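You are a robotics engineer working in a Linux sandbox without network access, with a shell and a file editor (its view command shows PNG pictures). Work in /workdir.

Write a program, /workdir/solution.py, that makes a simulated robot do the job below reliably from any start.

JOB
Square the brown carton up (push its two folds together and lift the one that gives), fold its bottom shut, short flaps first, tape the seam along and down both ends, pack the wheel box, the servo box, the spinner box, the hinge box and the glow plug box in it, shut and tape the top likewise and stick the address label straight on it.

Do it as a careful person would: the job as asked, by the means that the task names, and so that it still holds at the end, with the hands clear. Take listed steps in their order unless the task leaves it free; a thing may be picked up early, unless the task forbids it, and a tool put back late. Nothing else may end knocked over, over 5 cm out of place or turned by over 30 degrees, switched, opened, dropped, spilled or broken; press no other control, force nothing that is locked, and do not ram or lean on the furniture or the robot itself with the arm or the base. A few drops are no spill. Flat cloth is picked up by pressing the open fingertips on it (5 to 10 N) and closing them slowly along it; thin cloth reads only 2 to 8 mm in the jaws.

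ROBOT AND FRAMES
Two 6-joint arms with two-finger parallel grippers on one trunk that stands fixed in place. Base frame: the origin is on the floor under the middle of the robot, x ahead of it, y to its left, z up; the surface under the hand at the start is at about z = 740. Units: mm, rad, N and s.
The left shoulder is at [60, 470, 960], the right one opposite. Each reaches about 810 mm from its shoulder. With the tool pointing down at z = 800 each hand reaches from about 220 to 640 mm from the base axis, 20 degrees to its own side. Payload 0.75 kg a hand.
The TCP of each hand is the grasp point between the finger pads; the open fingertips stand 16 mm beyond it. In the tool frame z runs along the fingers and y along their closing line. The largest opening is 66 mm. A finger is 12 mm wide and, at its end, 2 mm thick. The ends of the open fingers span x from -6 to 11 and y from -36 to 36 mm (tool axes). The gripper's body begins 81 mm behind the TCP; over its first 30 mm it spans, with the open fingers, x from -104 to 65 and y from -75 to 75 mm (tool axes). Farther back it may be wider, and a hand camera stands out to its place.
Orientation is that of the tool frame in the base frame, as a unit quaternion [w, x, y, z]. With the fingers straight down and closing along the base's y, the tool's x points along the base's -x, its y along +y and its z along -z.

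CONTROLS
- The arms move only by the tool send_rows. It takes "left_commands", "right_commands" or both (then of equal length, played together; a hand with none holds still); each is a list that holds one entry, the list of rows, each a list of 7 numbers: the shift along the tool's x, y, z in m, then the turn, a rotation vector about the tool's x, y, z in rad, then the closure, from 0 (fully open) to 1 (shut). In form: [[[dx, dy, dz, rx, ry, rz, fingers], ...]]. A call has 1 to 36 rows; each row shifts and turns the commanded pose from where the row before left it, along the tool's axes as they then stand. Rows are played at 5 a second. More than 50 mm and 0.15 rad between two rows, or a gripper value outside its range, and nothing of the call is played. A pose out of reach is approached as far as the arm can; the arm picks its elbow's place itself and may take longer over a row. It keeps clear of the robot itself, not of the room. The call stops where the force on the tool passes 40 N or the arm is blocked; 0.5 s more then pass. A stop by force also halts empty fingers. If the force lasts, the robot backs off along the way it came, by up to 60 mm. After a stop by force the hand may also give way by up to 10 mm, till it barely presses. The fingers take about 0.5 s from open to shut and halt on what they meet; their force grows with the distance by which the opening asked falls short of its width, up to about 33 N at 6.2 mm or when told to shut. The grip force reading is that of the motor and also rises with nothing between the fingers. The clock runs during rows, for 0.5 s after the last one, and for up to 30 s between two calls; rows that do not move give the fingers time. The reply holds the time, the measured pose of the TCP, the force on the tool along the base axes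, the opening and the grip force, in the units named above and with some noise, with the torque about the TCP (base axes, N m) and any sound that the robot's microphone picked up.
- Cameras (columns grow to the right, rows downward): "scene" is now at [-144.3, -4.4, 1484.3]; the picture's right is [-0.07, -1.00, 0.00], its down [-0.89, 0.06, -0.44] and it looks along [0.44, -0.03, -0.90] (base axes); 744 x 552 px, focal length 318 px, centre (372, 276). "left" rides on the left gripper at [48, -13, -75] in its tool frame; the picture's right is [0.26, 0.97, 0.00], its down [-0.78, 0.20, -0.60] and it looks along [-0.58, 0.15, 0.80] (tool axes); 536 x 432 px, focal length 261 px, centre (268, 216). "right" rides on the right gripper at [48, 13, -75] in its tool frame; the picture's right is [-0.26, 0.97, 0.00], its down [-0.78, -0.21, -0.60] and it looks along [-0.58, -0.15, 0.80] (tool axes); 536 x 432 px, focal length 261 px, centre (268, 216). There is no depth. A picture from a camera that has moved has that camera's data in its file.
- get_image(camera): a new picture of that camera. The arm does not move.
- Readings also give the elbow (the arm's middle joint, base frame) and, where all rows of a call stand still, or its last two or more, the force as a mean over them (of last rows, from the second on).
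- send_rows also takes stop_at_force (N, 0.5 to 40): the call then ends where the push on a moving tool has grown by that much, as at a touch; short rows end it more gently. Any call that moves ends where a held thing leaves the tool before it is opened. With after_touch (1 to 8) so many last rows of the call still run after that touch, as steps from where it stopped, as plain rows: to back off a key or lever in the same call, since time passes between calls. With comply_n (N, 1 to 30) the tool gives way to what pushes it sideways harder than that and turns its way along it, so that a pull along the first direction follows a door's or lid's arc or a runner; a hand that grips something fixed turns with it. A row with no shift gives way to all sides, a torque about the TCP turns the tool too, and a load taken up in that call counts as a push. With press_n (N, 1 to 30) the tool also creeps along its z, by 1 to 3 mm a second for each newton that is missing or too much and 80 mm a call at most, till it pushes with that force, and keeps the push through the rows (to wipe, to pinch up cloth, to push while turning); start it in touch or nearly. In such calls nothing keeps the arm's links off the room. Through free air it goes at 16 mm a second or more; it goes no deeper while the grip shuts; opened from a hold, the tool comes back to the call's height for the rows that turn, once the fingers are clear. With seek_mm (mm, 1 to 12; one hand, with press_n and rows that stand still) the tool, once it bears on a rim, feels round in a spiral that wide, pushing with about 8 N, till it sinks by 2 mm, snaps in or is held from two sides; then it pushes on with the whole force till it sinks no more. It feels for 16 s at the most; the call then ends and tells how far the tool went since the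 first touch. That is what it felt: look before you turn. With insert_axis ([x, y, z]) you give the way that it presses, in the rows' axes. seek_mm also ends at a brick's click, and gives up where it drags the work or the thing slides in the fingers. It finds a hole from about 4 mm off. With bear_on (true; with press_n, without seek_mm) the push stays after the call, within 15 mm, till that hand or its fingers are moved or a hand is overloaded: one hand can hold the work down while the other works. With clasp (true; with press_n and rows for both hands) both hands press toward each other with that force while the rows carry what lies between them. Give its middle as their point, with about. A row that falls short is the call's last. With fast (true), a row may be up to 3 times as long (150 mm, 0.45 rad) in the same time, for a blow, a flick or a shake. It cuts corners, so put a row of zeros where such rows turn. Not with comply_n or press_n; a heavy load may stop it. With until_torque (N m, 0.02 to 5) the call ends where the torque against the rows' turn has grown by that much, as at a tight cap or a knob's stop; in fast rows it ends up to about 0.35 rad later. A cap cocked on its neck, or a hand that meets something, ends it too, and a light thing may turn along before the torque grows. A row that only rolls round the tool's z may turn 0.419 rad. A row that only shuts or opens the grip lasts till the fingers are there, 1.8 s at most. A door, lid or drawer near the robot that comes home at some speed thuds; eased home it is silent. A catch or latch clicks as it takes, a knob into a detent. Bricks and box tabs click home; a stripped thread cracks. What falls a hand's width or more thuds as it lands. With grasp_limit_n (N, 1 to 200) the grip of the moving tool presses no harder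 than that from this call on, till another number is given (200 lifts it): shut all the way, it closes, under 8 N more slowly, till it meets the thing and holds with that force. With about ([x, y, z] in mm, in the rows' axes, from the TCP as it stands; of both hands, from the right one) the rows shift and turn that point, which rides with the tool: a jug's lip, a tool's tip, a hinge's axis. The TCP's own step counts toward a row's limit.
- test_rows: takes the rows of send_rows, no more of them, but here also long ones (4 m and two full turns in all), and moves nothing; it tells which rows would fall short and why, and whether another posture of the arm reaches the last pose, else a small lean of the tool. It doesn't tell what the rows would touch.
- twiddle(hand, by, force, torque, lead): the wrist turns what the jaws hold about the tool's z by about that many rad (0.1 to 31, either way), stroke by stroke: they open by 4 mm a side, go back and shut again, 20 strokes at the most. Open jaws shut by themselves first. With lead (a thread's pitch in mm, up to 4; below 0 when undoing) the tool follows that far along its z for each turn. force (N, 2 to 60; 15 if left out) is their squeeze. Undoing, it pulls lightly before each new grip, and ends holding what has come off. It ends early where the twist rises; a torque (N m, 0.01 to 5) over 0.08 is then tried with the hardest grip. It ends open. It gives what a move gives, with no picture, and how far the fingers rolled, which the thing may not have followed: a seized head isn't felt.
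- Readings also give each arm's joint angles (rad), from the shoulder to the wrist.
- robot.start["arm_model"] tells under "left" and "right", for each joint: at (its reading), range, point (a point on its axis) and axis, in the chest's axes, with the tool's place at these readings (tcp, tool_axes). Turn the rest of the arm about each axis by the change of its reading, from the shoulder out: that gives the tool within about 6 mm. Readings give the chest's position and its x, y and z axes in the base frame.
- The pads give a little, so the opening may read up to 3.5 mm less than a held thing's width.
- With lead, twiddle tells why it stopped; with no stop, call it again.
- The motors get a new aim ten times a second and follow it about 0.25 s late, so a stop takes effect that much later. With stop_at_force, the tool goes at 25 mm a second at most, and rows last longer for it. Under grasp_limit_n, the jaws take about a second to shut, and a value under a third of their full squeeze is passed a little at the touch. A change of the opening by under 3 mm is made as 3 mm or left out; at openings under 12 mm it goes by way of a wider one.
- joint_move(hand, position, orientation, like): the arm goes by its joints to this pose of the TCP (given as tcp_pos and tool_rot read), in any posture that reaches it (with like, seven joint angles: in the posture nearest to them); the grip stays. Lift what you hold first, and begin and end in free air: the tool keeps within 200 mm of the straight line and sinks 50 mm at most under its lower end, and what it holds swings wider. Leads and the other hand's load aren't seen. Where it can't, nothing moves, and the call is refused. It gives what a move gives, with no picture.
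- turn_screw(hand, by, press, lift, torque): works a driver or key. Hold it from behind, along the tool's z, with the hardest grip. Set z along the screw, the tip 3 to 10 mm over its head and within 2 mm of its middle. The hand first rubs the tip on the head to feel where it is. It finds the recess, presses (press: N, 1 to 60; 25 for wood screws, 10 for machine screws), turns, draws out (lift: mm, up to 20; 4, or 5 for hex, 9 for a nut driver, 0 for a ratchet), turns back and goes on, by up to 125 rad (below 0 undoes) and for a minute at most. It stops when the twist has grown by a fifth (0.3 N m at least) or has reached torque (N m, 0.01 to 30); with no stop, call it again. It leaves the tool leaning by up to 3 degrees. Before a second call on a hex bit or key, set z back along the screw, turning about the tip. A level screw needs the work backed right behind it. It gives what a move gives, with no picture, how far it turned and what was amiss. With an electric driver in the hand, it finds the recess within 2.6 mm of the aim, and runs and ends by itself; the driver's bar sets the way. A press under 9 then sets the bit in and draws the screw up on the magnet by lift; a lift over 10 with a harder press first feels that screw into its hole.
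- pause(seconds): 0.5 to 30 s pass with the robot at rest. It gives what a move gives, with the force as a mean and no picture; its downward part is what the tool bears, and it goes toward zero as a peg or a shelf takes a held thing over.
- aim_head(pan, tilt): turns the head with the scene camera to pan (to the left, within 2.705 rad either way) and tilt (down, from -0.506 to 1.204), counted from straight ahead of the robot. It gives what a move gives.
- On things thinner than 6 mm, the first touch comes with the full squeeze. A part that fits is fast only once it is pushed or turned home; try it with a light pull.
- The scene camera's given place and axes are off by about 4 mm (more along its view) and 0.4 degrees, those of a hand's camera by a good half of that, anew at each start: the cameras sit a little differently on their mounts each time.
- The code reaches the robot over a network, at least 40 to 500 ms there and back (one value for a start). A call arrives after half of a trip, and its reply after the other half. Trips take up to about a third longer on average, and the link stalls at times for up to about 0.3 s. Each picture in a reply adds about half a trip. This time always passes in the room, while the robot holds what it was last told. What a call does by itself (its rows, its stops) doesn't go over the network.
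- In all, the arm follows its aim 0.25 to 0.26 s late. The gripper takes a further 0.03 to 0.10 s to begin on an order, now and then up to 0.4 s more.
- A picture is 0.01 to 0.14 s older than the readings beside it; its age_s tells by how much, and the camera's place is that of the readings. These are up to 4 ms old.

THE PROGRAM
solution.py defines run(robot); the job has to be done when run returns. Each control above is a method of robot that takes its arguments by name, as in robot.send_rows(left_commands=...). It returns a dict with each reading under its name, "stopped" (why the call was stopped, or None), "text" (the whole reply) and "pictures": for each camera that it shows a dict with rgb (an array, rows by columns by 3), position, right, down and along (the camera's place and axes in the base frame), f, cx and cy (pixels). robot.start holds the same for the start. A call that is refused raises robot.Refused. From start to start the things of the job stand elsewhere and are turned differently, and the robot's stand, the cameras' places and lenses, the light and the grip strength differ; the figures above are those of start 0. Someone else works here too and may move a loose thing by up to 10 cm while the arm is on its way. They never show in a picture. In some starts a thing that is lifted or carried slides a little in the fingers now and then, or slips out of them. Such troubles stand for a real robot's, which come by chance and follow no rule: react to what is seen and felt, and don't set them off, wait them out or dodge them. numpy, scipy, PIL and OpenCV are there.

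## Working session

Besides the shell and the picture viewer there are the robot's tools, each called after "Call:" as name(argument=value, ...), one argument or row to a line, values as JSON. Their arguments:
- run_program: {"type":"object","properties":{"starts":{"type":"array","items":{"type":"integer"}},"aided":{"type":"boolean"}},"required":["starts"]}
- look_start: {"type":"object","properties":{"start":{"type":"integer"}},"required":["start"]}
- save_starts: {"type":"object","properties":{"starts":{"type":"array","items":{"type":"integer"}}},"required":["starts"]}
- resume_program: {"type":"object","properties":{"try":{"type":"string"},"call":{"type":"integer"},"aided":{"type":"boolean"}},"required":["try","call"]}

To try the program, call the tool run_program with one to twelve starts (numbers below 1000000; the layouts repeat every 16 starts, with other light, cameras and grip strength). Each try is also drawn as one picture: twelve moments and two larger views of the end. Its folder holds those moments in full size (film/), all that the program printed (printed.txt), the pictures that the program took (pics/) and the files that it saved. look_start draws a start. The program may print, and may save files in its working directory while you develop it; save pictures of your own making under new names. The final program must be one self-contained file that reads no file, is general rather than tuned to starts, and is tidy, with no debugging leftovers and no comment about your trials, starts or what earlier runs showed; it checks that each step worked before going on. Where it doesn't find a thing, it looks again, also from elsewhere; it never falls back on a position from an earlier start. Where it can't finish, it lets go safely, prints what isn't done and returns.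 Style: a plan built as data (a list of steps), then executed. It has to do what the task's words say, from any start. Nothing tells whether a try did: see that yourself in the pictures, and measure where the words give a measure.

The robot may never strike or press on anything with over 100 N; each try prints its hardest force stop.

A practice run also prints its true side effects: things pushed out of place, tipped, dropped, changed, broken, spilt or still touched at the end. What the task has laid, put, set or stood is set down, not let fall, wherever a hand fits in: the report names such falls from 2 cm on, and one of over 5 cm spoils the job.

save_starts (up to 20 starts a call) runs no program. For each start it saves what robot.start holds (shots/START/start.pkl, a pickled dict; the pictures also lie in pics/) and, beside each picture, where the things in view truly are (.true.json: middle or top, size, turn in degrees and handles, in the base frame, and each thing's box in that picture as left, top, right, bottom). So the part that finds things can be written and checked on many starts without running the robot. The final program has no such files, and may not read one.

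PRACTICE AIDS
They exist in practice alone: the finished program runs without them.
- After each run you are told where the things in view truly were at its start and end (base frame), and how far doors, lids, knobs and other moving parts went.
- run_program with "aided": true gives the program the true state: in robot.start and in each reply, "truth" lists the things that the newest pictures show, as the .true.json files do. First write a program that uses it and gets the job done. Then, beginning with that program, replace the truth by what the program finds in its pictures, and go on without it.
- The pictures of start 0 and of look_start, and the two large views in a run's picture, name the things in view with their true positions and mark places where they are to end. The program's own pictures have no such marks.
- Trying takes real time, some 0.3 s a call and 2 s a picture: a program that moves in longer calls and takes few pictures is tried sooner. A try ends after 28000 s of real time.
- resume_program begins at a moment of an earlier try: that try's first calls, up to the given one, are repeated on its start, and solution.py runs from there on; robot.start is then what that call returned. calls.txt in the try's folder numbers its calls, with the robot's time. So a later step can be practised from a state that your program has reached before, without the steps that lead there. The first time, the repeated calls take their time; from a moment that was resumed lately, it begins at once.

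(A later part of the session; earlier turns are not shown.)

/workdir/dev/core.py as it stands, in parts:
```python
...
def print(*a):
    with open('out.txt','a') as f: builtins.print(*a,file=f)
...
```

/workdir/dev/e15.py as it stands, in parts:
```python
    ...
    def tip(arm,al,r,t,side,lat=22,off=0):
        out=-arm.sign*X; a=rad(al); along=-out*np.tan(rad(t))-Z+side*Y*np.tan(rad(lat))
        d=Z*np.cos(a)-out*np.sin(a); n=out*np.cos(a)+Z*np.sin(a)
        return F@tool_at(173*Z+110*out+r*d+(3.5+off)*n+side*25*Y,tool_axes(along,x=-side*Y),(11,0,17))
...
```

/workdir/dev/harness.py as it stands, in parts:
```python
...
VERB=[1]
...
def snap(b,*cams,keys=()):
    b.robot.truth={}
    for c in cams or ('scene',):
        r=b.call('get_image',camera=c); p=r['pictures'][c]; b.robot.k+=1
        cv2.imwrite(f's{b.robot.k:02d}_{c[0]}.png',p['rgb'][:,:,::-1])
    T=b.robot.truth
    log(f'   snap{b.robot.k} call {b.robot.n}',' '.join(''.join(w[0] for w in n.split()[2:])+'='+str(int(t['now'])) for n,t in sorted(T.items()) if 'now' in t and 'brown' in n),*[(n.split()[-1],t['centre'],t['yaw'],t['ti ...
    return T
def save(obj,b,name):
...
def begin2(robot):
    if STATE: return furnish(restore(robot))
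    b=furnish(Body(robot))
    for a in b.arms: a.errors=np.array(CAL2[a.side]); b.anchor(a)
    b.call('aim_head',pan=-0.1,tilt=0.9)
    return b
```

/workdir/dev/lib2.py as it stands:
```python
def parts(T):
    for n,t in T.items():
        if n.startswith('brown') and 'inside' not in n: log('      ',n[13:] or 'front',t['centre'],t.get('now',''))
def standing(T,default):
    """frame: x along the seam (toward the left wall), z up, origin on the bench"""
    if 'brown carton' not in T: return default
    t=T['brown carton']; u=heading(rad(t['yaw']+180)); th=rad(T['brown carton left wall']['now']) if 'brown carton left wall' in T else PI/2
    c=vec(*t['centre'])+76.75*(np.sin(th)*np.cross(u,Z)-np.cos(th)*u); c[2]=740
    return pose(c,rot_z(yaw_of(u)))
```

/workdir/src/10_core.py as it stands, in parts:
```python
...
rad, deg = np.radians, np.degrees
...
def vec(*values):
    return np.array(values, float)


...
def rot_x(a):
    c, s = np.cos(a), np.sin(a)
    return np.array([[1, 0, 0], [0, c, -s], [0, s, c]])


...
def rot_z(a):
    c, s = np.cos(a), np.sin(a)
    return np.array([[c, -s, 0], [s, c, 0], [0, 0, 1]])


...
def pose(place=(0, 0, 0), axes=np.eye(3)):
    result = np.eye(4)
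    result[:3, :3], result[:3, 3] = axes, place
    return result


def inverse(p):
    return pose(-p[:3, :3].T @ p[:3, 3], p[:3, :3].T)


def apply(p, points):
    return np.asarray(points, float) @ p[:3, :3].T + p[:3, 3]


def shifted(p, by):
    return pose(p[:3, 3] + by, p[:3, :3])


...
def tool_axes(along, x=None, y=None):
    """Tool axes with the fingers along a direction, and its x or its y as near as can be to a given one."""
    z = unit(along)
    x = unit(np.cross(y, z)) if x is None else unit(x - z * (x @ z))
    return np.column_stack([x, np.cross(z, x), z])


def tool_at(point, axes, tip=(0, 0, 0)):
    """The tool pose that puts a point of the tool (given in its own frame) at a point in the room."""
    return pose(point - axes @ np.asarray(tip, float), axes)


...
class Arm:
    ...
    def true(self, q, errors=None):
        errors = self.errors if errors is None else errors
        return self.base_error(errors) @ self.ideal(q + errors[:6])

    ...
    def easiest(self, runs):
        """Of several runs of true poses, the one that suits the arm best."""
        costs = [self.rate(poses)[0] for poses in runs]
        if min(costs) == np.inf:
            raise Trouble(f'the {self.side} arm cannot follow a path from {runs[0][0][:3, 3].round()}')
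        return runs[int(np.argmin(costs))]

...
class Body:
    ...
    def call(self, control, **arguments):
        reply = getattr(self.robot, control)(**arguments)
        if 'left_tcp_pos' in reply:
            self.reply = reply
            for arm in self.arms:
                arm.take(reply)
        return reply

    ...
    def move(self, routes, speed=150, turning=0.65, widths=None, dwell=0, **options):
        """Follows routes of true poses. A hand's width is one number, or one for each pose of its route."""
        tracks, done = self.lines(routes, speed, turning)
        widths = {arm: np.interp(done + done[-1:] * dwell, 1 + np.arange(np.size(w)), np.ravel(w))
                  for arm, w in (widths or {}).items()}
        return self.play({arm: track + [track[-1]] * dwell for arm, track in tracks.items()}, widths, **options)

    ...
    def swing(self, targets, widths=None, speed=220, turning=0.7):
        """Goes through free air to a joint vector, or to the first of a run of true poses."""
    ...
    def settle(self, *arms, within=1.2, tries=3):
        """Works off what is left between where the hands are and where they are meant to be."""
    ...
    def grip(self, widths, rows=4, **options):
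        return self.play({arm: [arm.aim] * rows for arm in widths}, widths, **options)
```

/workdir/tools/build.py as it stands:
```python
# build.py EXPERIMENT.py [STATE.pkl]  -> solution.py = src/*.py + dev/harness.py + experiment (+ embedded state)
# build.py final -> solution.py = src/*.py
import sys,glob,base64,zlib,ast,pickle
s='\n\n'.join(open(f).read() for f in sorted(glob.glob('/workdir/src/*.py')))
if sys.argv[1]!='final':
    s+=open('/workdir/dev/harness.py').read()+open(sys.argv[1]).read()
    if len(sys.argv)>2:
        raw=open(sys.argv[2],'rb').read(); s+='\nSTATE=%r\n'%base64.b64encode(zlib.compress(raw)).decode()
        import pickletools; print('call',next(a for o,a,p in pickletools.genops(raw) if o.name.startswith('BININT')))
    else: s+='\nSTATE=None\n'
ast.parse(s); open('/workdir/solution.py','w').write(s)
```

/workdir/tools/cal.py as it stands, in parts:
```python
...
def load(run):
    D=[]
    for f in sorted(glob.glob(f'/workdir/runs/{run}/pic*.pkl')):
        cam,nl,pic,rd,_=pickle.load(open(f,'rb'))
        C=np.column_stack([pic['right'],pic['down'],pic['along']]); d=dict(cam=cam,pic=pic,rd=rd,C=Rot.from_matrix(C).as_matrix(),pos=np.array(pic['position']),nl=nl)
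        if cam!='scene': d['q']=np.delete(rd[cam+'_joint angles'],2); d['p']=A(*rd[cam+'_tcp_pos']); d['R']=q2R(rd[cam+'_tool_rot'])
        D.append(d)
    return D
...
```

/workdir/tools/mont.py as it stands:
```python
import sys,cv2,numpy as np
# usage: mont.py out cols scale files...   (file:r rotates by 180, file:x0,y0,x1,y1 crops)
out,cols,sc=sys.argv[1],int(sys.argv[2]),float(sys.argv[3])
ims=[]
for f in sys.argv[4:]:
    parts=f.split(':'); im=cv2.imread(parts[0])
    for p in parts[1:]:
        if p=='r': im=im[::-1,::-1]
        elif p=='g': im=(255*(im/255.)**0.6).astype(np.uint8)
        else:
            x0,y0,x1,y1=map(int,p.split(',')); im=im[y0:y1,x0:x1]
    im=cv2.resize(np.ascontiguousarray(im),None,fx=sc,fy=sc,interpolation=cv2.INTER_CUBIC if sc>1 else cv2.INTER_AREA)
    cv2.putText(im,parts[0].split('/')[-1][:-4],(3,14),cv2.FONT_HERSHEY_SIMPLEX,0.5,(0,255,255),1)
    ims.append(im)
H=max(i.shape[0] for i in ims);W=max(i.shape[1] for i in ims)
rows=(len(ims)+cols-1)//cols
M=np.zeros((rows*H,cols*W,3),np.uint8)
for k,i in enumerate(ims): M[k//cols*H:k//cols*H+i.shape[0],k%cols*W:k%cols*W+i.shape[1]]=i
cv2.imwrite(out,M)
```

View /workdir/v/a.png

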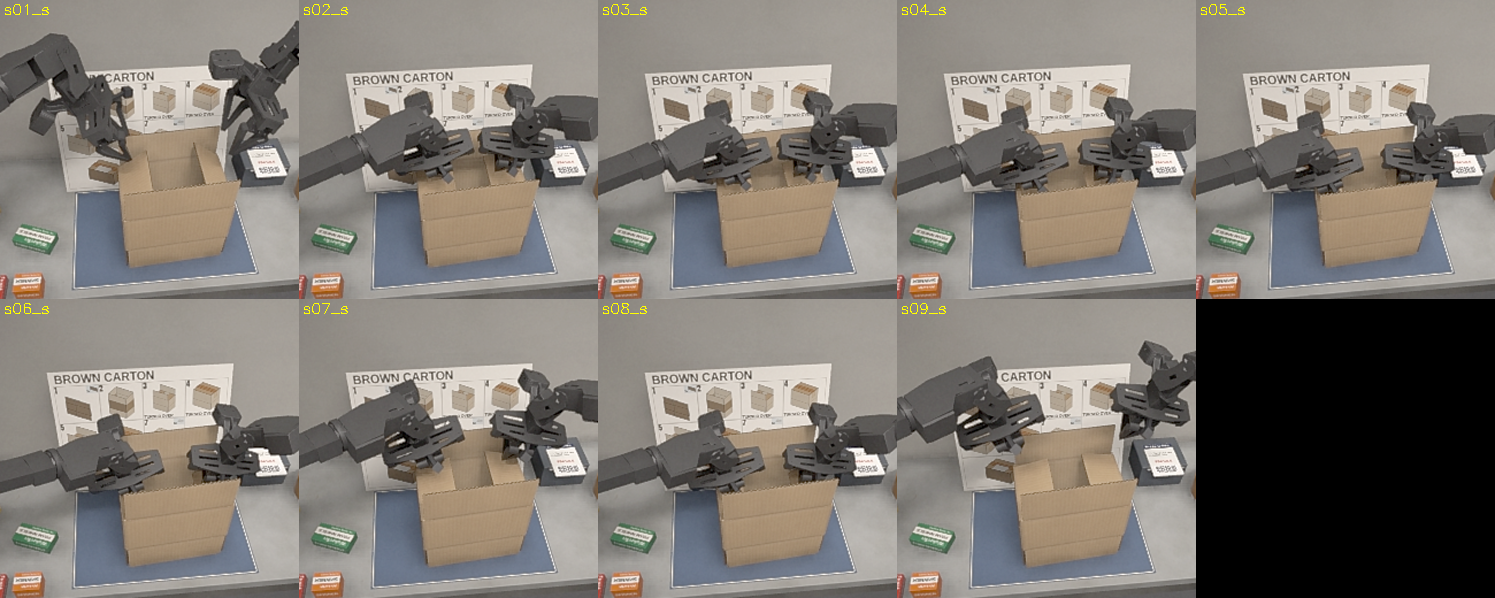

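```bash
cd /workdir
cat dev/e8.py dev/r1.py; python3 - <<'E'
import json
for f in ['scene','right']:
  for t in json.load(open(f'/workdir/shots/2/pics/000_{f}.true.json')):
    if 'gun' in t['name'] or 'tape' in t['name']: print(t)
E
```

```text
def look_pose(arm,eye,at,roll):
    mount=pose((48,12.7*arm.sign,-75),np.array([[-.26*arm.sign,.97,0],[-.78,-.21*arm.sign,-.6],[-.58,-.15*arm.sign,.8]]).T)
    u,_,v=np.linalg.svd(mount[:3,:3]); mount[:3,:3]=u@v
    z=unit(np.subtract(at,eye)); y=unit(roll-z*(roll@z))
    return pose(eye,np.column_stack([np.cross(y,z),y,z]))@inverse(mount)
g=45
GRASP=tool_at(vec(40,0,-19),tool_axes((np.sin(rad(g)),0,-np.cos(rad(g))),y=Y),(0,0,17))
def gun(p,lean):
    return tool_at(vec(*p),np.column_stack([-Z,X,-Y])@rot_z(rad(lean)),(236,-34,0))@GRASP
def experiment(robot):
    b=begin2(robot); L,R=b.arms
    G=pose((362,-543,769),rot_z(rad(5))); P=G@GRASP
    q=R.postures(shifted(P,90*Z))[1]; log(q,R.aim)
    b.swing({R:R.postures(shifted(P,200*Z))[1]},widths={R:50}); b.move({R:[shifted(P,60*Z),P]}); snap(b,'right',keys=('gun',))
    b.grip({R:0}); snap(b,'right',keys=('gun',))
    b.move({R:shifted(P,30*Z)},speed=40); snap(b,'right',keys=('gun',))
    b.move({R:shifted(P,280*Z)}); snap(b,'right','scene',keys=('gun',))
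    T=gun((470,-150,900),0); log(R.postures(T),R.aim, gun((470,-150,900),30)[:3,3]-T[:3,3])
    q=min(R.postures(T),key=lambda q:abs(q-R.aim).sum())
    b.swing({R:q,L:tool_at(vec(420,10,790),tool_axes((0,-.7,-.7),x=Z),(0,0,17))}); snap(b,'right','scene','left',keys=('gun',))
    b.move({R:gun((470,-150,785),0),L:tool_at(vec(420,10,745),tool_axes((0,-.7,-.7),x=Z),(0,0,17))}); snap(b,'left',keys=('gun',))
    save(b,b,'gun')
import sys; sys.path.insert(0,'/workdir/tools')
from geo import *
def grasp(g,flip):
    return tool_at(vec(40,0,-19),tool_axes((np.sin(rad(g)),0,-np.cos(rad(g))),y=Y*flip),(0,0,17))
def gun(p,t,lean):
    return tool_at(p,np.column_stack([-Z,-t,np.cross(Z,t)])@rot_z(rad(lean)),(236,-34,0))
def path(c,phi,top,l1,l2,lm=30):
    t=heading(rad(phi)); C=vec(*c,top)
    return [gun(C+s*t+z*Z,t,l) for s,z,l in [(-135,-55,l1),(-124,-55,l1),(-124,0,l1),(-113,11,l1),(-60,11,lm),(0,11,lm),(60,11,lm),(113,11,l2),(124,0,l2),(124,-55,l2),(124,-55,l2-25)]]
if __name__=='__main__':
  GP=gun_pts(); HP=hand_pts(22)
  for l1,l2 in((0,58),(-15,75)):
   for g in (30,10):
    print('lean',l1,l2,'g',g)
    for mat in MATS:
        row=[]
        for phi in (90,105,120,135,150,165,180):
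            ok=[]
            for dy in (-100,-50,0,50,100):
              for dx in (-20,-45):
                c=(mat[0]+dx,mat[1]+dy); good=True
                for top in (920,848):
                    P=path(c,phi,top,l1,l2); T=[p@grasp(g,-1) for p in P]; best=-1
                    for q in R.postures(T[0]):
                        tr=R.follow(T,q)
                        if tr: best=max(best,min(min(R.slack(k) for k in tr),(590-max(norm(R.chain(k)[1]-R.shoulder) for k in tr))/100+.08))
                    if best<.08: good=False; break
                    d=room(np.vstack([apply(p,GP) for p in P]+[apply(p,HP) for p in T]),mat)
                    if min(d.values())<8: good=False; break
                if good: ok.append(dy); break
            row.append(''.join('x' if dy in ok else '.' for dy in (-100,-50,0,50,100)))
        print('  ',mat,*row)Traceback (most recent call last):
  File "<stdin>", line 4, in <module>
TypeError: string indices must be integers, not 'str'
```

```bash
cd /workdir && ls runs/019* runs/020* runs/021* runs/022* runs/023* runs/024* runs/025* | tr '\n' ' ' | cut -c1-1800; echo; ls v; grep -h -i -o "tape gun[^;]*" runs/02[0-5]*/*.txt | sort | uniq | head; python3 - <<'E'
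import json,glob
for f in glob.glob('/workdir/shots/*/pics/*.true.json'):
  d=json.load(open(f)); 
  for k,v in d.items():
    if isinstance(v,list):
      for t in v:
        if isinstance(t,dict) and ('gun' in t['name'] or 'tape' in t['name']): print(f[15:30],t); raise SystemExit
E
```

```text
runs/019_start2: calls.txt film film.png out.txt pics printed.txt s01_s.png solution.py  runs/020_start2: calls.txt film film.png out.txt pics printed.txt s01_s.png s02_r.png s03_r.png s04_r.png s05_r.png solution.py  runs/021_start2: calls.txt film film.png out.txt pics printed.txt s01_r.png s02_r.png s03_r.png s04_r.png s05_s.png s06_r.png s07_s.png s08_l.png s09_l.png solution.py state_gun.pkl  runs/022_start2: calls.txt film film.png out.txt pics printed.txt s01_l.png s02_l.png s03_l.png s04_l.png s05_l.png s06_l.png s07_l.png s08_l.png s09_l.png s10_s.png solution.py state_drag.pkl state_press.pkl  runs/023_start2: calls.txt film film.png out.txt pics printed.txt s01_l.png s02_l.png s03_l.png solution.py  runs/024_start2: calls.txt film film.png out.txt pics printed.txt s01_l.png s02_l.png s03_l.png s04_l.png s05_l.png s06_l.png solution.py state_drag.pkl  runs/025_start2: calls.txt film film.png out.txt pics printed.txt s01_l.png s02_l.png s03_l.png s04_l.png s05_l.png s06_l.png s07_l.png s08_l.png s09_s.png solution.py state_drag.pkl 

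a.png
all0.png
all1.png
b.png
tape gun', 'centre': [454.0, -518.0, 769.0], 'size': [307.0, 125.0, 58.0], 'yaw': 5.0, 'tilt': 0, 'foot_top_z': [740.0, 798.0], 'handles': [[362.0, -543.0, 769.0]]}
tape gun', 'centre': [490.0, -488.0, 769.0], 'size': [307.0, 125.0, 58.0], 'yaw': -16.0, 'tilt': 0, 'foot_top_z': [740.0, 798.0], 'handles': [[395.0, -479.0, 769.0]]}
13/pics/000_sce {'name': 'blue tape gun', 'centre': [454.0, -518.0, 769.0], 'size': [307.0, 125.0, 58.0], 'yaw': 5.0, 'tilt': 0, 'foot_top_z': [740.0, 798.0], 'handles': [[362.0, -543.0, 769.0]], 'box': [537, 312, 606, 407]}
```

```bash
cd /workdir && python3 tools/mont.py v/a.png 3 1.0 runs/020_start2/s02_r.png:g runs/020_start2/s03_r.png:g runs/020_start2/s04_r.png:g runs/021_start2/s08_l.png:r:g runs/025_start2/s02_l.png:r:g runs/025_start2/s05_l.png:r:g
```

```text
(no output)
```

View /workdir/v/a.png

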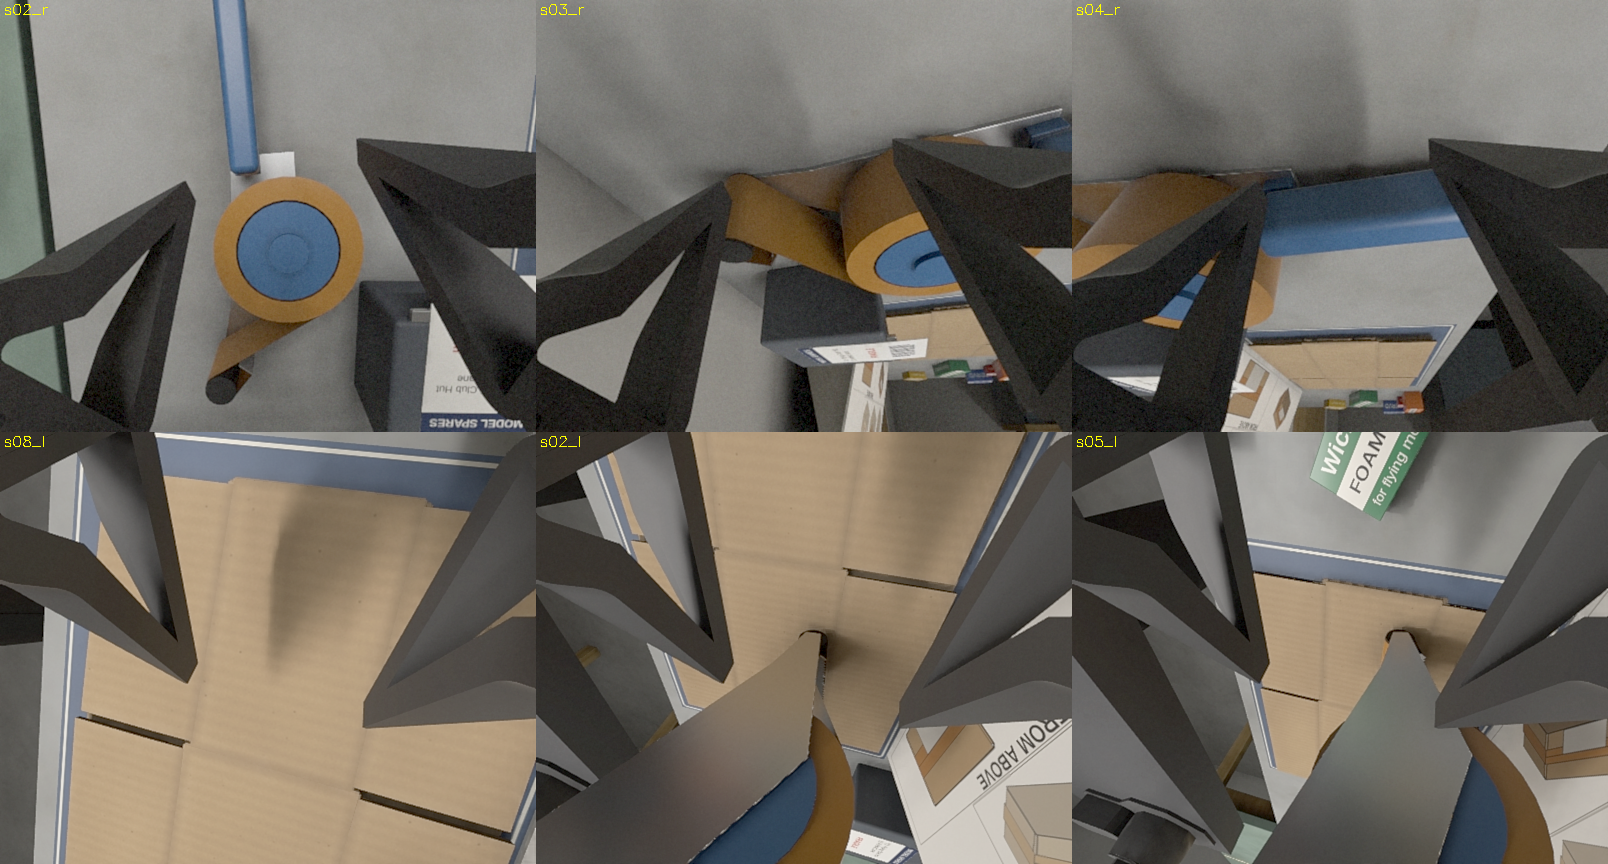

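```bash
cd /workdir && cat >> dev/lib2.py <<'E'
def grasp(g=30,flip=-1): return tool_at(vec(40,0,-19),tool_axes((np.sin(rad(g)),0,-np.cos(rad(g))),y=Y*flip),(0,0,17))
GUN=np.array([(-45,0,0,22),(-15,0,0,22),(15,0,0,22),(50,0,0,26),(126,27,0,62),(180,0,0,38),(210,-20,0,34),(236,-34,0,31)],float)
def gun_at(F,s,z,lean,y=0,roll=0):
    return F@tool_at(vec(s,y,z),rot_x(rad(roll))@np.column_stack([-Z,-X,Y])@rot_z(rad(lean)),(236,-34,0))
E
cat dev/lib2.py - > dev/e16.py <<'E'
def experiment(robot):
    b=begin2(robot); L,R=b.arms; VERB[0]=0
    F=standing(snap(b),pose((398,-104,740),rot_z(rad(95))))
    b.obstacles['carton']=(F@pose((0,0,126)),vec(114,80,126))
    G=pose((385,-100,740),rot_z(rad(135)))
    def pinch(F,flip,up=0): return F@pose((0,76.75,234+up),tool_axes((.3,0,-1),y=flip*Y))
    P=R.easiest([[pinch(F,f,50),pinch(F,f),pinch(F,f,12),pinch(G,f,12),pinch(G,f,0),pinch(G,f,50)] for f in(1,-1)])
    def long(arm,al,r,t,flip,off=0):
        out=arm.sign*Y; a=rad(al); along=-out*np.sin(rad(t))-Z*np.cos(rad(t))
        d=Z*np.cos(a)-out*np.sin(a); n=out*np.cos(a)+Z*np.sin(a)
        corner=np.interp(t+al,(80,100),(1,-1))
        return G@tool_at(177*Z+75*out+r*d+(3.5+off)*n,tool_axes(along,x=-flip*out),(2.5+8.5*corner*flip,0,17))
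    b.swing({L:[shifted(L.goal,vec(0,150,30))]})
    b.swing({R:P},widths={R:36}); b.move({R:P[1]}); b.grip({R:0}); b.move({R:P[2:5]},speed=80); b.grip({R:30}); b.move({R:P[5]})
    b.obstacles['carton']=(G@pose((0,0,126)),vec(114,80,126))
    G=standing(snap(b),G)
    keys=[(0,60,40,25),(0,60,40,0),(30,58,40,0),(60,52,35,0),(80,48,35,0),(97,48,35,0),(45,55,35,15)]
    P={a:a.easiest([[long(a,al,r,t,f,o) for al,r,t,o in keys] for f in(1,-1)]) for a in b.arms}
    b.swing(P,widths={L:66,R:66}); b.move({a:P[a][1] for a in b.arms}); VERB[0]=1
    for i in (2,3,4,5):
        b.move({a:P[a][i] for a in b.arms},speed=40); snap(b)
    VERB[0]=0
    b.move({a:[P[a][6],shifted(P[a][6],50*Z)] for a in b.arms},speed=80); parts(snap(b))
    save(b,b,'long')
E
python3 tools/build.py dev/e16.py runs/038_start2/state_short.pkl && python3 tools/dry.py | tail -16
```

```text
call 69
   2s 4 l[ 420.  146. 1048.] 
   5s 12 r[ 322. -111. 1024.] 
   6s 2 r[ 322. -111.  974.] 
   7s 4 r[ 322. -111.  974.] 
  10s 8 r[ 331. -154.  974.] 
  11s 4 r[ 331. -154.  974.] 
  12s 2 r[ 331. -154. 1024.] Traceback (most recent call last):
  File "/workdir/tools/dry.py", line 30, in <module>
    G['experiment'](Rb())
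    ~~~~~~~~~~~~~~~^^^^^^
  File "<string>", line 557, in experiment
  File "<string>", line 269, in easiest
sol.Trouble: the left arm cannot follow a path from [472. -13. 983.]
```

```bash
cd /workdir && python3 - <<'E'
s=open('dev/e16.py').read()
s=s.replace("along=-out*np.sin(rad(t))-Z*np.cos(rad(t))","t=t if arm is R else 22; along=-out*np.tan(rad(t))-Z-X*(arm is L)*np.tan(rad(45))")
s=s.replace("widths={L:66,R:66}","widths={L:0,R:66}")
open('dev/e16.py','w').write(s)
E
python3 tools/build.py dev/e16.py runs/038_start2/state_short.pkl && python3 tools/dry.py | tail -9
```

```text
call 69
  12s 2 r[ 331. -154. 1024.] 
  15s 13 l[462.  -9. 986.] r[ 301. -184.  986.] 
  16s 1 l[445. -27. 986.] r[ 319. -166.  986.] 
  18s 4 l[424. -48. 978.] r[ 339. -146.  978.] 
  19s 4 l[410. -61. 956.] r[ 360. -125.  964.] 
  21s 3 l[395. -72. 942.] r[ 364. -121.  949.] {'arms': 17.24}
  22s 2 l[394. -73. 927.] r[ 365. -120.  935.] {'arms': 16.14}
  24s 8 l[ 424.  -48. 1028.] r[ 340. -145. 1029.] 
save long
```

Call:
resume_program(
  try="038_start2",
  call=69,
  aided=true,
)

```text
start 2: the program ran to its end; ended at 180 s after 21 calls; force stops 0; side effects: none; picture: runs/039_start2/film.png
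truly, at the start (base frame, mm): brown carton middle [420.0, -10.0, 742.0], turned -90.0 degrees; wheel box middle [407.0, 209.0, 753.0], turned 68.0 degrees; brown carton inside top [375.0, -10.0, 818.0], turned -90.0 degrees; servo box middle [318.0, 365.0, 755.0], turned -176.0 degrees; spinner box middle [278.0, 212.0, 760.0], turned 89.0 degrees; hinge box middle [498.0, 342.0, 750.0], turned -34.0 degrees; glow plug box middle [283.0, 283.0, 751.0], turned 179.0 degrees; address label middle [555.0, -375.0, 815.0], turned -90.0 degrees; brown carton front bottom flap middle [331.0, -10.0, 742.0], turned to 0.0 degrees (shut 90.0, open 0.0); brown carton left bottom flap middle [335.0, 25.0, 748.0], turned to 0.0 degrees (shut 90.0, open 0.0); brown carton back bottom flap middle [331.0, -160.0, 751.0], turned to 0.0 degrees (shut 90.0, open 0.0); brown carton left wall middle [420.0, 25.0, 748.0], turned to 2.0 degrees (shut 90.0, open 0.0); brown carton back wall middle [420.0, -160.0, 751.0], turned to 178.0 degrees (shut 90.0, open 0.0); brown carton left top flap middle [505.0, 25.0, 748.0], turned to 0.0 degrees (shut 90.0, open 0.0); brown carton front top flap middle [509.0, -10.0, 742.0], turned to 0.0 degrees (shut 90.0, open 0.0); brown carton back top flap middle [509.0, -160.0, 751.0], turned to 0.0 degrees (shut 90.0, open 0.0)
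truly, at the end (base frame, mm): brown carton middle [368.0, -136.0, 866.0], turned -45.0 degrees; wheel box middle [407.0, 212.0, 753.0], turned 68.0 degrees; brown carton inside top [422.0, -82.0, 911.0], turned -45.0 degrees; servo box middle [318.0, 365.0, 755.0], turned -176.0 degrees; spinner box middle [278.0, 212.0, 760.0], turned 89.0 degrees; hinge box middle [498.0, 342.0, 750.0], turned -34.0 degrees; glow plug box middle [283.0, 283.0, 751.0], turned 179.0 degrees; address label middle [555.0, -375.0, 815.0], turned -90.0 degrees; brown carton front bottom flap middle [368.0, -136.0, 955.0], turned to -0.6 degrees (shut 90.0, open 0.0); brown carton back bottom flap middle [476.0, -29.0, 955.0], turned to 2.3 degrees (shut 90.0, open 0.0); brown carton left bottom flap middle [370.0, -29.0, 922.0], turned to 77.0 degrees (shut 90.0, open 0.0); brown carton right bottom flap middle [475.0, -134.0, 920.0], turned to 79.0 degrees (shut 90.0, open 0.0); brown carton back wall middle [477.0, -28.0, 866.0], turned to 90.3 degrees (shut 90.0, open 0.0); brown carton left wall middle [343.0, -3.0, 866.0], turned to 89.7 degrees (shut 90.0, open 0.0); brown carton right wall middle [502.0, -161.0, 866.0], turned to 89.7 degrees (shut 90.0, open 0.0); brown carton front top flap middle [368.0, -135.0, 778.0], turned to 1.2 degrees (shut 90.0, open 0.0)
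truly, parts that move: brown carton front bottom flap turns from 90 (shut) to 0 (open) degrees: 0 at the start, -1.5 to 13.9 on the way, -0.6 at the end; brown carton left bottom flap turns from 90 (shut) to 0 (open) degrees: 0 at the start, 0 to 139.4 on the way, 77 at the end; brown carton back bottom flap turns from 90 (shut) to 0 (open) degrees: 0 at the start, -1.5 to 15.2 on the way, 2.3 at the end; brown carton left wall turns from 90 (shut) to 0 (open) degrees: 2 at the start, 2 to 90.1 on the way, 89.7 at the end; brown carton back wall turns from 90 (shut) to 0 (open) degrees: 178 at the start, 89.9 to 178 on the way, 90.3 at the end; brown carton left top flap turns from 90 (shut) to 0 (open) degrees: 0 at the start, 0 to 0 on the way, 0 at the end; brown carton front top flap turns from 90 (shut) to 0 (open) degrees: 0 at the start, -4.1 to 1.2 on the way, 1.2 at the end; brown carton back top flap turns from 90 (shut) to 0 (open) degrees: 0 at the start, 0 to 18.4 on the way, 18.4 at the end
```

```bash
cd /workdir && tools/show 230,110,510,390 4 1.1 | cut -c1-170 | grep -v '^ [a-z]* [a-z]* [a-z[]'
```

```text
 snap1 call 70 bbf=-1 bw=92 fbf=-1 lbf=77 ltf=0 lw=87 rbf=79 rw=87 ('carton', [321.0, -111.0, 866.0], -85.0, 90)
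 snap2 call 78 bbf=-1 bw=92 fbf=0 ftf=1 lbf=77 lw=87 rbf=79 rw=87 ('carton', [325.0, -152.0, 866.0], -45.0, 90)
 81 168s l goal [420. -48. 978.] err [18.3 17. -5.5] 2.0 F [ 3.3 13.3 1.7] w 0.0 g 23.1 
 81 168s r goal [ 336. -146. 978.] err [-5.4 -3.1 -2.2] 0.9 F [-13.7 -14.3 2.2] w 66.1 g 0.1 
 snap3 call 82 bbf=12 btf=6 bw=89 fbf=13 ftf=0 lbf=77 lw=90 rbf=79 rw=90 ('carton', [336.0, -151.0, 866.0], -45.0, 90)
 83 170s l goal [407. -61. 956.] err [55.7 42.8 12.8] 5.9 F [16.9 22.1 14.9] w 0.0 g 22.7 
 83 170s r goal [ 356. -126. 964.] err [-8.9 -5.1 -4.7] 1.9 F [-22.9 -22.4 4.3] w 66.1 g 0.0 
 snap4 call 84 bbf=14 bw=90 fbf=13 ftf=-4 lbf=78 lw=89 rbf=79 rw=89 ('carton', [358.0, -137.0, 866.0], -45.0, 91)
 TEXT 85 ['stopped in row 3 (left hand): the arm was blocked (hand on something outside); the commanded pose is now the measured one']
 85 172s l goal [392. -72. 942.] err [84.5 59.1 27.8] 8.7 F [ 1. 2.7 -0.2] w 0.0 g 23.1 STOP
 85 172s r goal [ 361. -121. 949.] err [-11.9 -7.5 -6.8] 3.5 F [-2.1 -1.1 -1. ] w 66.1 g 0.0 STOP
 snap5 call 86 bbf=14 bw=90 fbf=2 ftf=-1 lbf=78 lw=89 rbf=79 rw=89 ('carton', [371.0, -137.0, 871.0], -44.0, 93)
 TEXT 87 ['stopped in row 14 (left hand): the arm was blocked (hand on something outside); the commanded pose is now the measured one']
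 87 176s l goal [391. -73. 927.] err [89.7 62.1 42.1] 10.0 F [5.3 0.3 1.7] w 0.0 g 23.4 STOP
 87 176s r goal [ 362. -120. 935.] err [-7.9 -4.7 10.6] 2.1 F [-3.2 -2.7 -0.2] w 66.1 g 0.2 STOP
 snap6 call 88 bbf=15 bw=90 fbf=4 ftf=-1 lbf=78 lw=89 rbf=80 rw=89 ('carton', [378.0, -133.0, 867.0], -43.0, 91)
 snap7 call 90 bbf=2 bw=90 fbf=0 ftf=1 lbf=77 lw=89 rbf=79 rw=89 ('carton', [368.0, -136.0, 866.0], -45.0, 90)
 front [368.0, -136.0, 866.0] 
== saved long at call 90 t 179.0
```

View /workdir/v/a.png

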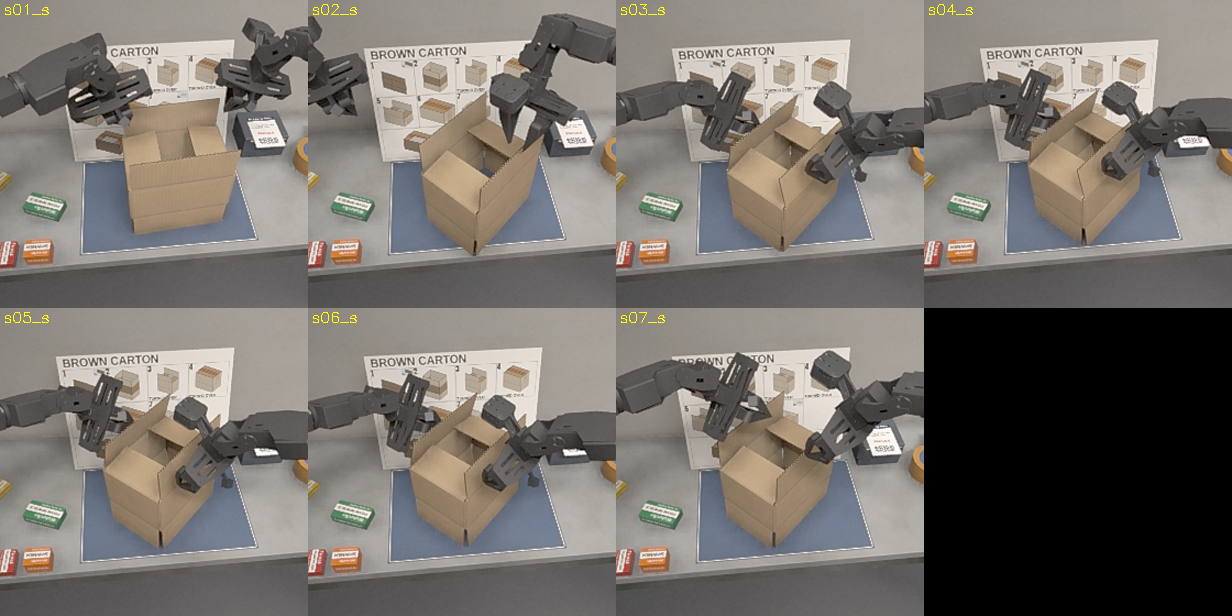

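```bash
cd /workdir
python3 - <<'E'
s=open('/workdir/dev/e15.py').read()
s=s[:s.index("    keys=[")]+'''    keys=[(55,60,20,60),(75,58,20,3),(90,55,17,0),(110,55,16,0),(130,55,13,0),(145,55,8,0),(160,55,3,0),(172,55,0,0)]
    P={a:a.easiest([[tip(a,al,r,t,s,off=o) for al,r,t,o in keys] for s in(1,-1)]) for a in b.arms}
    VERB[0]=0; b.swing(P,widths={L:0,R:0}); b.move({a:P[a][1:6] for a in b.arms},speed=80); VERB[0]=1
    for i,j in((6,7),(7,8)):
        b.move({a:P[a][i:j] for a in b.arms},speed=40); snap(b)
    VERB[0]=0
    b.call('pause',seconds=5)
    b.move({a:P[a][6::-1] for a in b.arms},speed=80); snap(b)
    save(b,b,'short')
'''
open('/workdir/dev/e15.py','w').write(s)
E
python3 tools/build.py dev/e15.py runs/038_start2/state_short.pkl && python3 tools/dry.py | tail -7
```

```text
call 69
   2s 4 l[ 420.   -3. 1018.] r[ 434. -211. 1018.] 
   5s 12 l[421. -29. 890.] r[ 432. -185.  890.] {'arms': 14.95}
   6s 2 l[421. -18. 882.] r[ 433. -196.  882.] 
   7s 2 l[420.  -8. 879.] r[ 434. -206.  879.] 
  10s 14 l[ 420.   -3. 1018.] r[ 434. -211. 1018.] {'arms': 14.95}
save short
```

Call:
resume_program(
  try="038_start2",
  call=69,
  aided=true,
)

```text
start 2: the program ran to its end; ended at 166 s after 10 calls; force stops 0; side effects: none; picture: runs/040_start2/film.png
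truly, at the start (base frame, mm): brown carton middle [420.0, -10.0, 742.0], turned -90.0 degrees; wheel box middle [407.0, 209.0, 753.0], turned 68.0 degrees; brown carton inside top [375.0, -10.0, 818.0], turned -90.0 degrees; servo box middle [318.0, 365.0, 755.0], turned -176.0 degrees; spinner box middle [278.0, 212.0, 760.0], turned 89.0 degrees; hinge box middle [498.0, 342.0, 750.0], turned -34.0 degrees; glow plug box middle [283.0, 283.0, 751.0], turned 179.0 degrees; address label middle [555.0, -375.0, 815.0], turned -90.0 degrees; brown carton front bottom flap middle [331.0, -10.0, 742.0], turned to 0.0 degrees (shut 90.0, open 0.0); brown carton left bottom flap middle [335.0, 25.0, 748.0], turned to 0.0 degrees (shut 90.0, open 0.0); brown carton back bottom flap middle [331.0, -160.0, 751.0], turned to 0.0 degrees (shut 90.0, open 0.0); brown carton left wall middle [420.0, 25.0, 748.0], turned to 2.0 degrees (shut 90.0, open 0.0); brown carton back wall middle [420.0, -160.0, 751.0], turned to 178.0 degrees (shut 90.0, open 0.0); brown carton left top flap middle [505.0, 25.0, 748.0], turned to 0.0 degrees (shut 90.0, open 0.0); brown carton front top flap middle [509.0, -10.0, 742.0], turned to 0.0 degrees (shut 90.0, open 0.0); brown carton back top flap middle [509.0, -160.0, 751.0], turned to 0.0 degrees (shut 90.0, open 0.0)
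truly, at the end (base frame, mm): brown carton middle [320.0, -109.0, 866.0], turned -84.0 degrees; wheel box middle [407.0, 212.0, 753.0], turned 68.0 degrees; brown carton inside top [397.0, -102.0, 911.0], turned -84.0 degrees; servo box middle [318.0, 365.0, 755.0], turned -176.0 degrees; spinner box middle [278.0, 212.0, 760.0], turned 89.0 degrees; hinge box middle [498.0, 342.0, 750.0], turned -34.0 degrees; glow plug box middle [283.0, 283.0, 751.0], turned 179.0 degrees; address label middle [555.0, -375.0, 815.0], turned -90.0 degrees; brown carton left bottom flap middle [388.0, -31.0, 907.0], turned to 99.1 degrees (shut 90.0, open 0.0); brown carton right bottom flap middle [406.0, -179.0, 908.0], turned to 97.9 degrees (shut 90.0, open 0.0); brown carton back bottom flap middle [475.0, -101.0, 955.0], turned to -1.4 degrees (shut 90.0, open 0.0); brown carton left wall middle [386.0, 6.0, 866.0], turned to 87.4 degrees (shut 90.0, open 0.0); brown carton right wall middle [408.0, -216.0, 866.0], turned to 87.4 degrees (shut 90.0, open 0.0); brown carton front bottom flap middle [319.0, -109.0, 955.0], turned to -1.4 degrees (shut 90.0, open 0.0); brown carton back wall middle [474.0, -101.0, 866.0], turned to 92.6 degrees (shut 90.0, open 0.0); brown carton left top flap middle [386.0, 6.0, 782.0], turned to -0.0 degrees (shut 90.0, open 0.0)
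truly, parts that move: brown carton front bottom flap turns from 90 (shut) to 0 (open) degrees: 0 at the start, -1.4 to 0 on the way, -1.4 at the end; brown carton left bottom flap turns from 90 (shut) to 0 (open) degrees: 0 at the start, 0 to 164.7 on the way, 99.1 at the end; brown carton back bottom flap turns from 90 (shut) to 0 (open) degrees: 0 at the start, -1.4 to 0 on the way, -1.4 at the end; brown carton left wall turns from 90 (shut) to 0 (open) degrees: 2 at the start, 2 to 87.4 on the way, 87.4 at the end; brown carton back wall turns from 90 (shut) to 0 (open) degrees: 178 at the start, 92.6 to 178 on the way, 92.6 at the end; brown carton left top flap turns from 90 (shut) to 0 (open) degrees: 0 at the start, 0 to 0 on the way, -0 at the end; brown carton front top flap turns from 90 (shut) to 0 (open) degrees: 0 at the start, 0 to 0 on the way, 0 at the end; brown carton back top flap turns from 90 (shut) to 0 (open) degrees: 0 at the start, -3.7 to 0 on the way, -3.7 at the end
```

```bash
cd /workdir && tools/show 230,110,510,390 4 1.1 | cut -c1-170 | grep -v '^ [a-z]* [a-z]* [a-z[]'
```

```text
 snap1 call 70 bbf=-1 bw=92 fbf=-1 lbf=77 ltf=0 lw=87 rbf=79 rw=87 ('carton', [321.0, -111.0, 866.0], -85.0, 90)
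 73 154s l goal [419. -17. 882.] err [-3. -4.7 0.2] 0.8 F [-3.5 3.8 2.2] w 0.0 g 22.7 
 73 154s r goal [ 434. -194. 882.] err [-2.3 7.2 3.8] 1.2 F [-6.8 0.7 2.9] w 0.0 g 25.6 
 snap2 call 74 bbf=-1 bw=92 lbf=151 ltf=0 lw=87 rbf=148 rtf=0 rw=87 ('carton', [320.0, -110.0, 866.0], -85.0, 90)
 75 156s l goal [418. -7. 879.] err [ -7.5 -12.5 1.8] 2.1 F [ 10.4 -26.7 12. ] w 0.0 g 23.1 
 75 156s r goal [ 435. -204. 879.] err [-5.6 16.9 6.6] 2.3 F [-0.4 13.5 7.2] w 0.0 g 26.0 
 snap3 call 76 bbf=-1 btf=-3 bw=93 lbf=163 ltf=0 lw=86 rbf=152 rtf=0 rw=87 ('carton', [316.0, -110.0, 866.0], -84.0, 90)
 snap4 call 79 bbf=-1 bw=92 fbf=-1 lbf=99 ltf=0 lw=87 rbf=97 rw=87 ('carton', [320.0, -109.0, 866.0], -84.0, 90)
== saved short at call 79 t 165.2
```

```bash
cd /workdir
python3 tools/build.py dev/e16.py runs/040_start2/state_short.pkl
```

```text
call 79
```

Call:
resume_program(
  try="040_start2",
  call=79,
  aided=true,
)

```text
start 2: the program ran to its end; ended at 195 s after 21 calls; force stops 0; side effects: none; picture: runs/041_start2/film.png
truly, at the start (base frame, mm): brown carton middle [420.0, -10.0, 742.0], turned -90.0 degrees; wheel box middle [407.0, 209.0, 753.0], turned 68.0 degrees; brown carton inside top [375.0, -10.0, 818.0], turned -90.0 degrees; servo box middle [318.0, 365.0, 755.0], turned -176.0 degrees; spinner box middle [278.0, 212.0, 760.0], turned 89.0 degrees; hinge box middle [498.0, 342.0, 750.0], turned -34.0 degrees; glow plug box middle [283.0, 283.0, 751.0], turned 179.0 degrees; address label middle [555.0, -375.0, 815.0], turned -90.0 degrees; brown carton front bottom flap middle [331.0, -10.0, 742.0], turned to 0.0 degrees (shut 90.0, open 0.0); brown carton left bottom flap middle [335.0, 25.0, 748.0], turned to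 0.0 degrees (shut 90.0, open 0.0); brown carton back bottom flap middle [331.0, -160.0, 751.0], turned to 0.0 degrees (shut 90.0, open 0.0); brown carton left wall middle [420.0, 25.0, 748.0], turned to 2.0 degrees (shut 90.0, open 0.0); brown carton back wall middle [420.0, -160.0, 751.0], turned to 178.0 degrees (shut 90.0, open 0.0); brown carton left top flap middle [505.0, 25.0, 748.0], turned to 0.0 degrees (shut 90.0, open 0.0); brown carton front top flap middle [509.0, -10.0, 742.0], turned to 0.0 degrees (shut 90.0, open 0.0); brown carton back top flap middle [509.0, -160.0, 751.0], turned to 0.0 degrees (shut 90.0, open 0.0)
truly, at the end (base frame, mm): brown carton middle [326.0, -153.0, 866.0], turned -45.0 degrees; wheel box middle [407.0, 212.0, 753.0], turned 68.0 degrees; servo box middle [318.0, 365.0, 755.0], turned -176.0 degrees; spinner box middle [278.0, 212.0, 760.0], turned 89.0 degrees; hinge box middle [498.0, 342.0, 750.0], turned -34.0 degrees; glow plug box middle [283.0, 283.0, 751.0], turned 179.0 degrees; address label middle [555.0, -375.0, 815.0], turned -90.0 degrees; brown carton back bottom flap middle [419.0, -68.0, 944.0], turned to 45.7 degrees (shut 90.0, open 0.0); brown carton front bottom flap middle [345.0, -134.0, 944.0], turned to 44.3 degrees (shut 90.0, open 0.0); brown carton left bottom flap middle [329.0, -49.0, 907.0], turned to 98.9 degrees (shut 90.0, open 0.0); brown carton right bottom flap middle [435.0, -152.0, 911.0], turned to 92.6 degrees (shut 90.0, open 0.0); brown carton back wall middle [438.0, -48.0, 866.0], turned to 92.3 degrees (shut 90.0, open 0.0); brown carton left wall middle [303.0, -21.0, 866.0], turned to 87.7 degrees (shut 90.0, open 0.0); brown carton back top flap middle [438.0, -49.0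, 778.0], turned to 1.7 degrees (shut 90.0, open 0.0); brown carton front top flap middle [326.0, -152.0, 778.0], turned to 1.6 degrees (shut 90.0, open 0.0); brown carton left top flap middle [303.0, -21.0, 782.0], turned to -0.0 degrees (shut 90.0, open 0.0)
truly, parts that move: brown carton front bottom flap turns from 90 (shut) to 0 (open) degrees: 0 at the start, -1.4 to 87.7 on the way, 44.3 at the end; brown carton left bottom flap turns from 90 (shut) to 0 (open) degrees: 0 at the start, 0 to 164.7 on the way, 98.9 at the end; brown carton back bottom flap turns from 90 (shut) to 0 (open) degrees: 0 at the start, -1.4 to 90.4 on the way, 45.7 at the end; brown carton left wall turns from 90 (shut) to 0 (open) degrees: 2 at the start, 2 to 87.7 on the way, 87.7 at the end; brown carton back wall turns from 90 (shut) to 0 (open) degrees: 178 at the start, 92.3 to 178 on the way, 92.3 at the end; brown carton left top flap turns from 90 (shut) to 0 (open) degrees: 0 at the start, 0 to 0 on the way, -0 at the end; brown carton front top flap turns from 90 (shut) to 0 (open) degrees: 0 at the start, 0 to 1.8 on the way, 1.6 at the end; brown carton back top flap turns from 90 (shut) to 0 (open) degrees: 0 at the start, -3.7 to 3.1 on the way, 1.7 at the end
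```

```bash
cd /workdir && tools/show 230,110,510,390 7 0.8 | cut -c1-170 | grep -v '^ [a-z]* [a-z]* [a-z[]'
```

```text
 snap1 call 80 bbf=-1 bw=92 fbf=-1 lbf=99 ltf=0 lw=87 rbf=97 rw=87 ('carton', [320.0, -109.0, 866.0], -84.0, 90)
 snap2 call 88 bbf=-1 bw=92 fbf=0 ftf=1 lbf=98 lw=87 rbf=97 rw=87 ('carton', [324.0, -154.0, 866.0], -45.0, 90)
 91 187s l goal [419. -50. 978.] err [14.4 13. -3.9] 1.5 F [ 1. 10.1 2.3] w 0.0 g 23.7 
 91 187s r goal [ 335. -148. 978.] err [-3.3 -1.9 -0.7] 0.7 F [-8.8 -8.4 2. ] w 66.1 g 0.0 
 snap3 call 92 bbf=13 btf=3 bw=92 fbf=21 lbf=98 lw=87 rbf=97 rw=87 ('carton', [326.0, -151.0, 866.0], -45.0, 90)
 93 189s l goal [406. -63. 956.] err [15. 11.5 2.3] 1.2 F [6.2 3.9 6.9] w 0.0 g 23.6 
 93 189s r goal [ 355. -128. 964.] err [-3.1 -2. 0.1] 1.3 F [-10.6 -9.1 0.9] w 65.8 g 0.1 
 snap4 call 94 bbf=45 btf=2 bw=92 fbf=54 ftf=1 lbf=98 lw=87 rbf=96 rw=87 ('carton', [326.0, -152.0, 866.0], -45.0, 90)
 95 190s l goal [391. -74. 942.] err [11.5 8.8 1.4] 1.0 F [6.3 2.4 7.1] w 0.0 g 23.1 
 95 190s r goal [ 360. -123. 949.] err [-1.7 -1.4 3.1] 0.7 F [-7.9 -7.7 3.7] w 66.1 g 0.1 
 snap5 call 96 bbf=75 btf=2 bw=92 fbf=73 ftf=1 lbf=98 lw=87 rbf=92 rw=87 ('carton', [326.0, -152.0, 866.0], -45.0, 90)
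 97 192s l goal [390. -75. 927.] err [1.7 1.5 3.1] 0.2 F [ 2.9 -0.7 7.2] w 0.0 g 23.4 
 97 192s r goal [ 361. -122. 935.] err [-0.6 -0.4 5.9] 0.5 F [-2.1 0.3 8.4] w 65.8 g 0.0 
 snap6 call 98 bbf=90 btf=2 bw=92 fbf=87 ftf=1 lbf=98 lw=87 rbf=92 rw=87 ('carton', [326.0, -152.0, 866.0], -45.0, 90)
 snap7 call 100 bbf=45 btf=1 bw=92 fbf=44 ftf=1 lbf=98 lw=87 rbf=92 rw=87 ('carton', [326.0, -153.0, 866.0], -45.0, 90)
 front [326.0, -153.0, 866.0] 
== saved long at call 100 t 194.8
```

View /workdir/v/a.png

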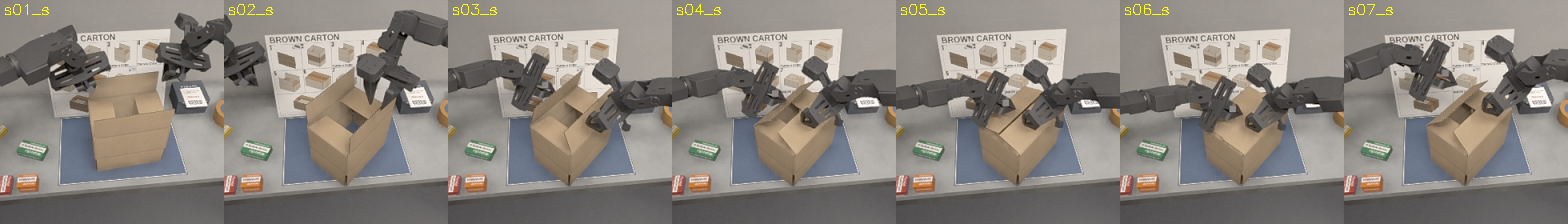

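```bash
cd /workdir
cat dev/lib2.py - > dev/e17.py <<'E'
def experiment(robot):
    b=begin2(robot); L,R=b.arms; VERB[0]=0
    F=standing(snap(b),pose((382,-100,740),rot_z(rad(135))))
    b.obstacles['carton']=(F@pose((0,0,116)),vec(114,80,116))
    GR=grasp(); P=pose((362,-543,769),rot_z(rad(5)))@GR
    T=lambda s,z,l,y=0:gun_at(F,s,z,l,y)@GR
    def hold(z,flip,s=45): return F@tool_at(vec(s,0,z),tool_axes((-1,0,-1),y=flip*Y),(2.5+8.5*flip,0,17))
    H=L.easiest([[hold(z,f) for z in (250,225,172)] for f in (1,-1)])
    b.swing({R:[shifted(P,90*Z),P],L:H},widths={R:50,L:66}); b.move({R:P},speed=100); b.grip({R:0})
    b.move({R:[shifted(P,30*Z),shifted(P,150*Z)]},speed=80); snap(b,keys=('gun',))
    R.load=np.c_[apply(inverse(GR),GUN[:,:3]),GUN[:,3]]
    VERB[0]=1
    b.swing({R:[T(-165,135,0),T(-124,125,0),T(-124,180,0),T(-60,191,30),T(113,191,58),T(124,125,58)]})
    b.move({L:H[1:]},speed=50); b.settle(R); snap(b,'scene','left',keys=('gun',))
    save(b,b,'gun')
    b.move({R:T(-112,125,0)},speed=30); snap(b,keys=('gun','tape'))
    b.move({R:[T(-112,175,0),T(-108,182,0),T(-95,184,8),T(-60,184,20)]},speed=30); snap(b,'scene','left',keys=('gun','tape'))
    save(b,b,'top')
E
python3 tools/build.py dev/e17.py runs/041_start2/state_long.pkl && python3 tools/dry.py | tail -16
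```

```text
call 100
   6s 27 r[ 393. -540.  855.] l[339. -57. 998.] 
   8s 5 r[ 393. -540.  765.] {'step': -0.37, 'rq5': 0.23}
   9s 4 r[ 393. -540.  765.] 
  12s 10 r[ 393. -540.  915.] {'rq5': 0.23}
  18s 27 r[ 526. -238. 1080.] 
  21s 9 l[339. -57. 920.] 
save gun
  23s 9 r[ 488. -200. 1070.] 
  30s 31 r[ 401. -113. 1128.] 
save top
```

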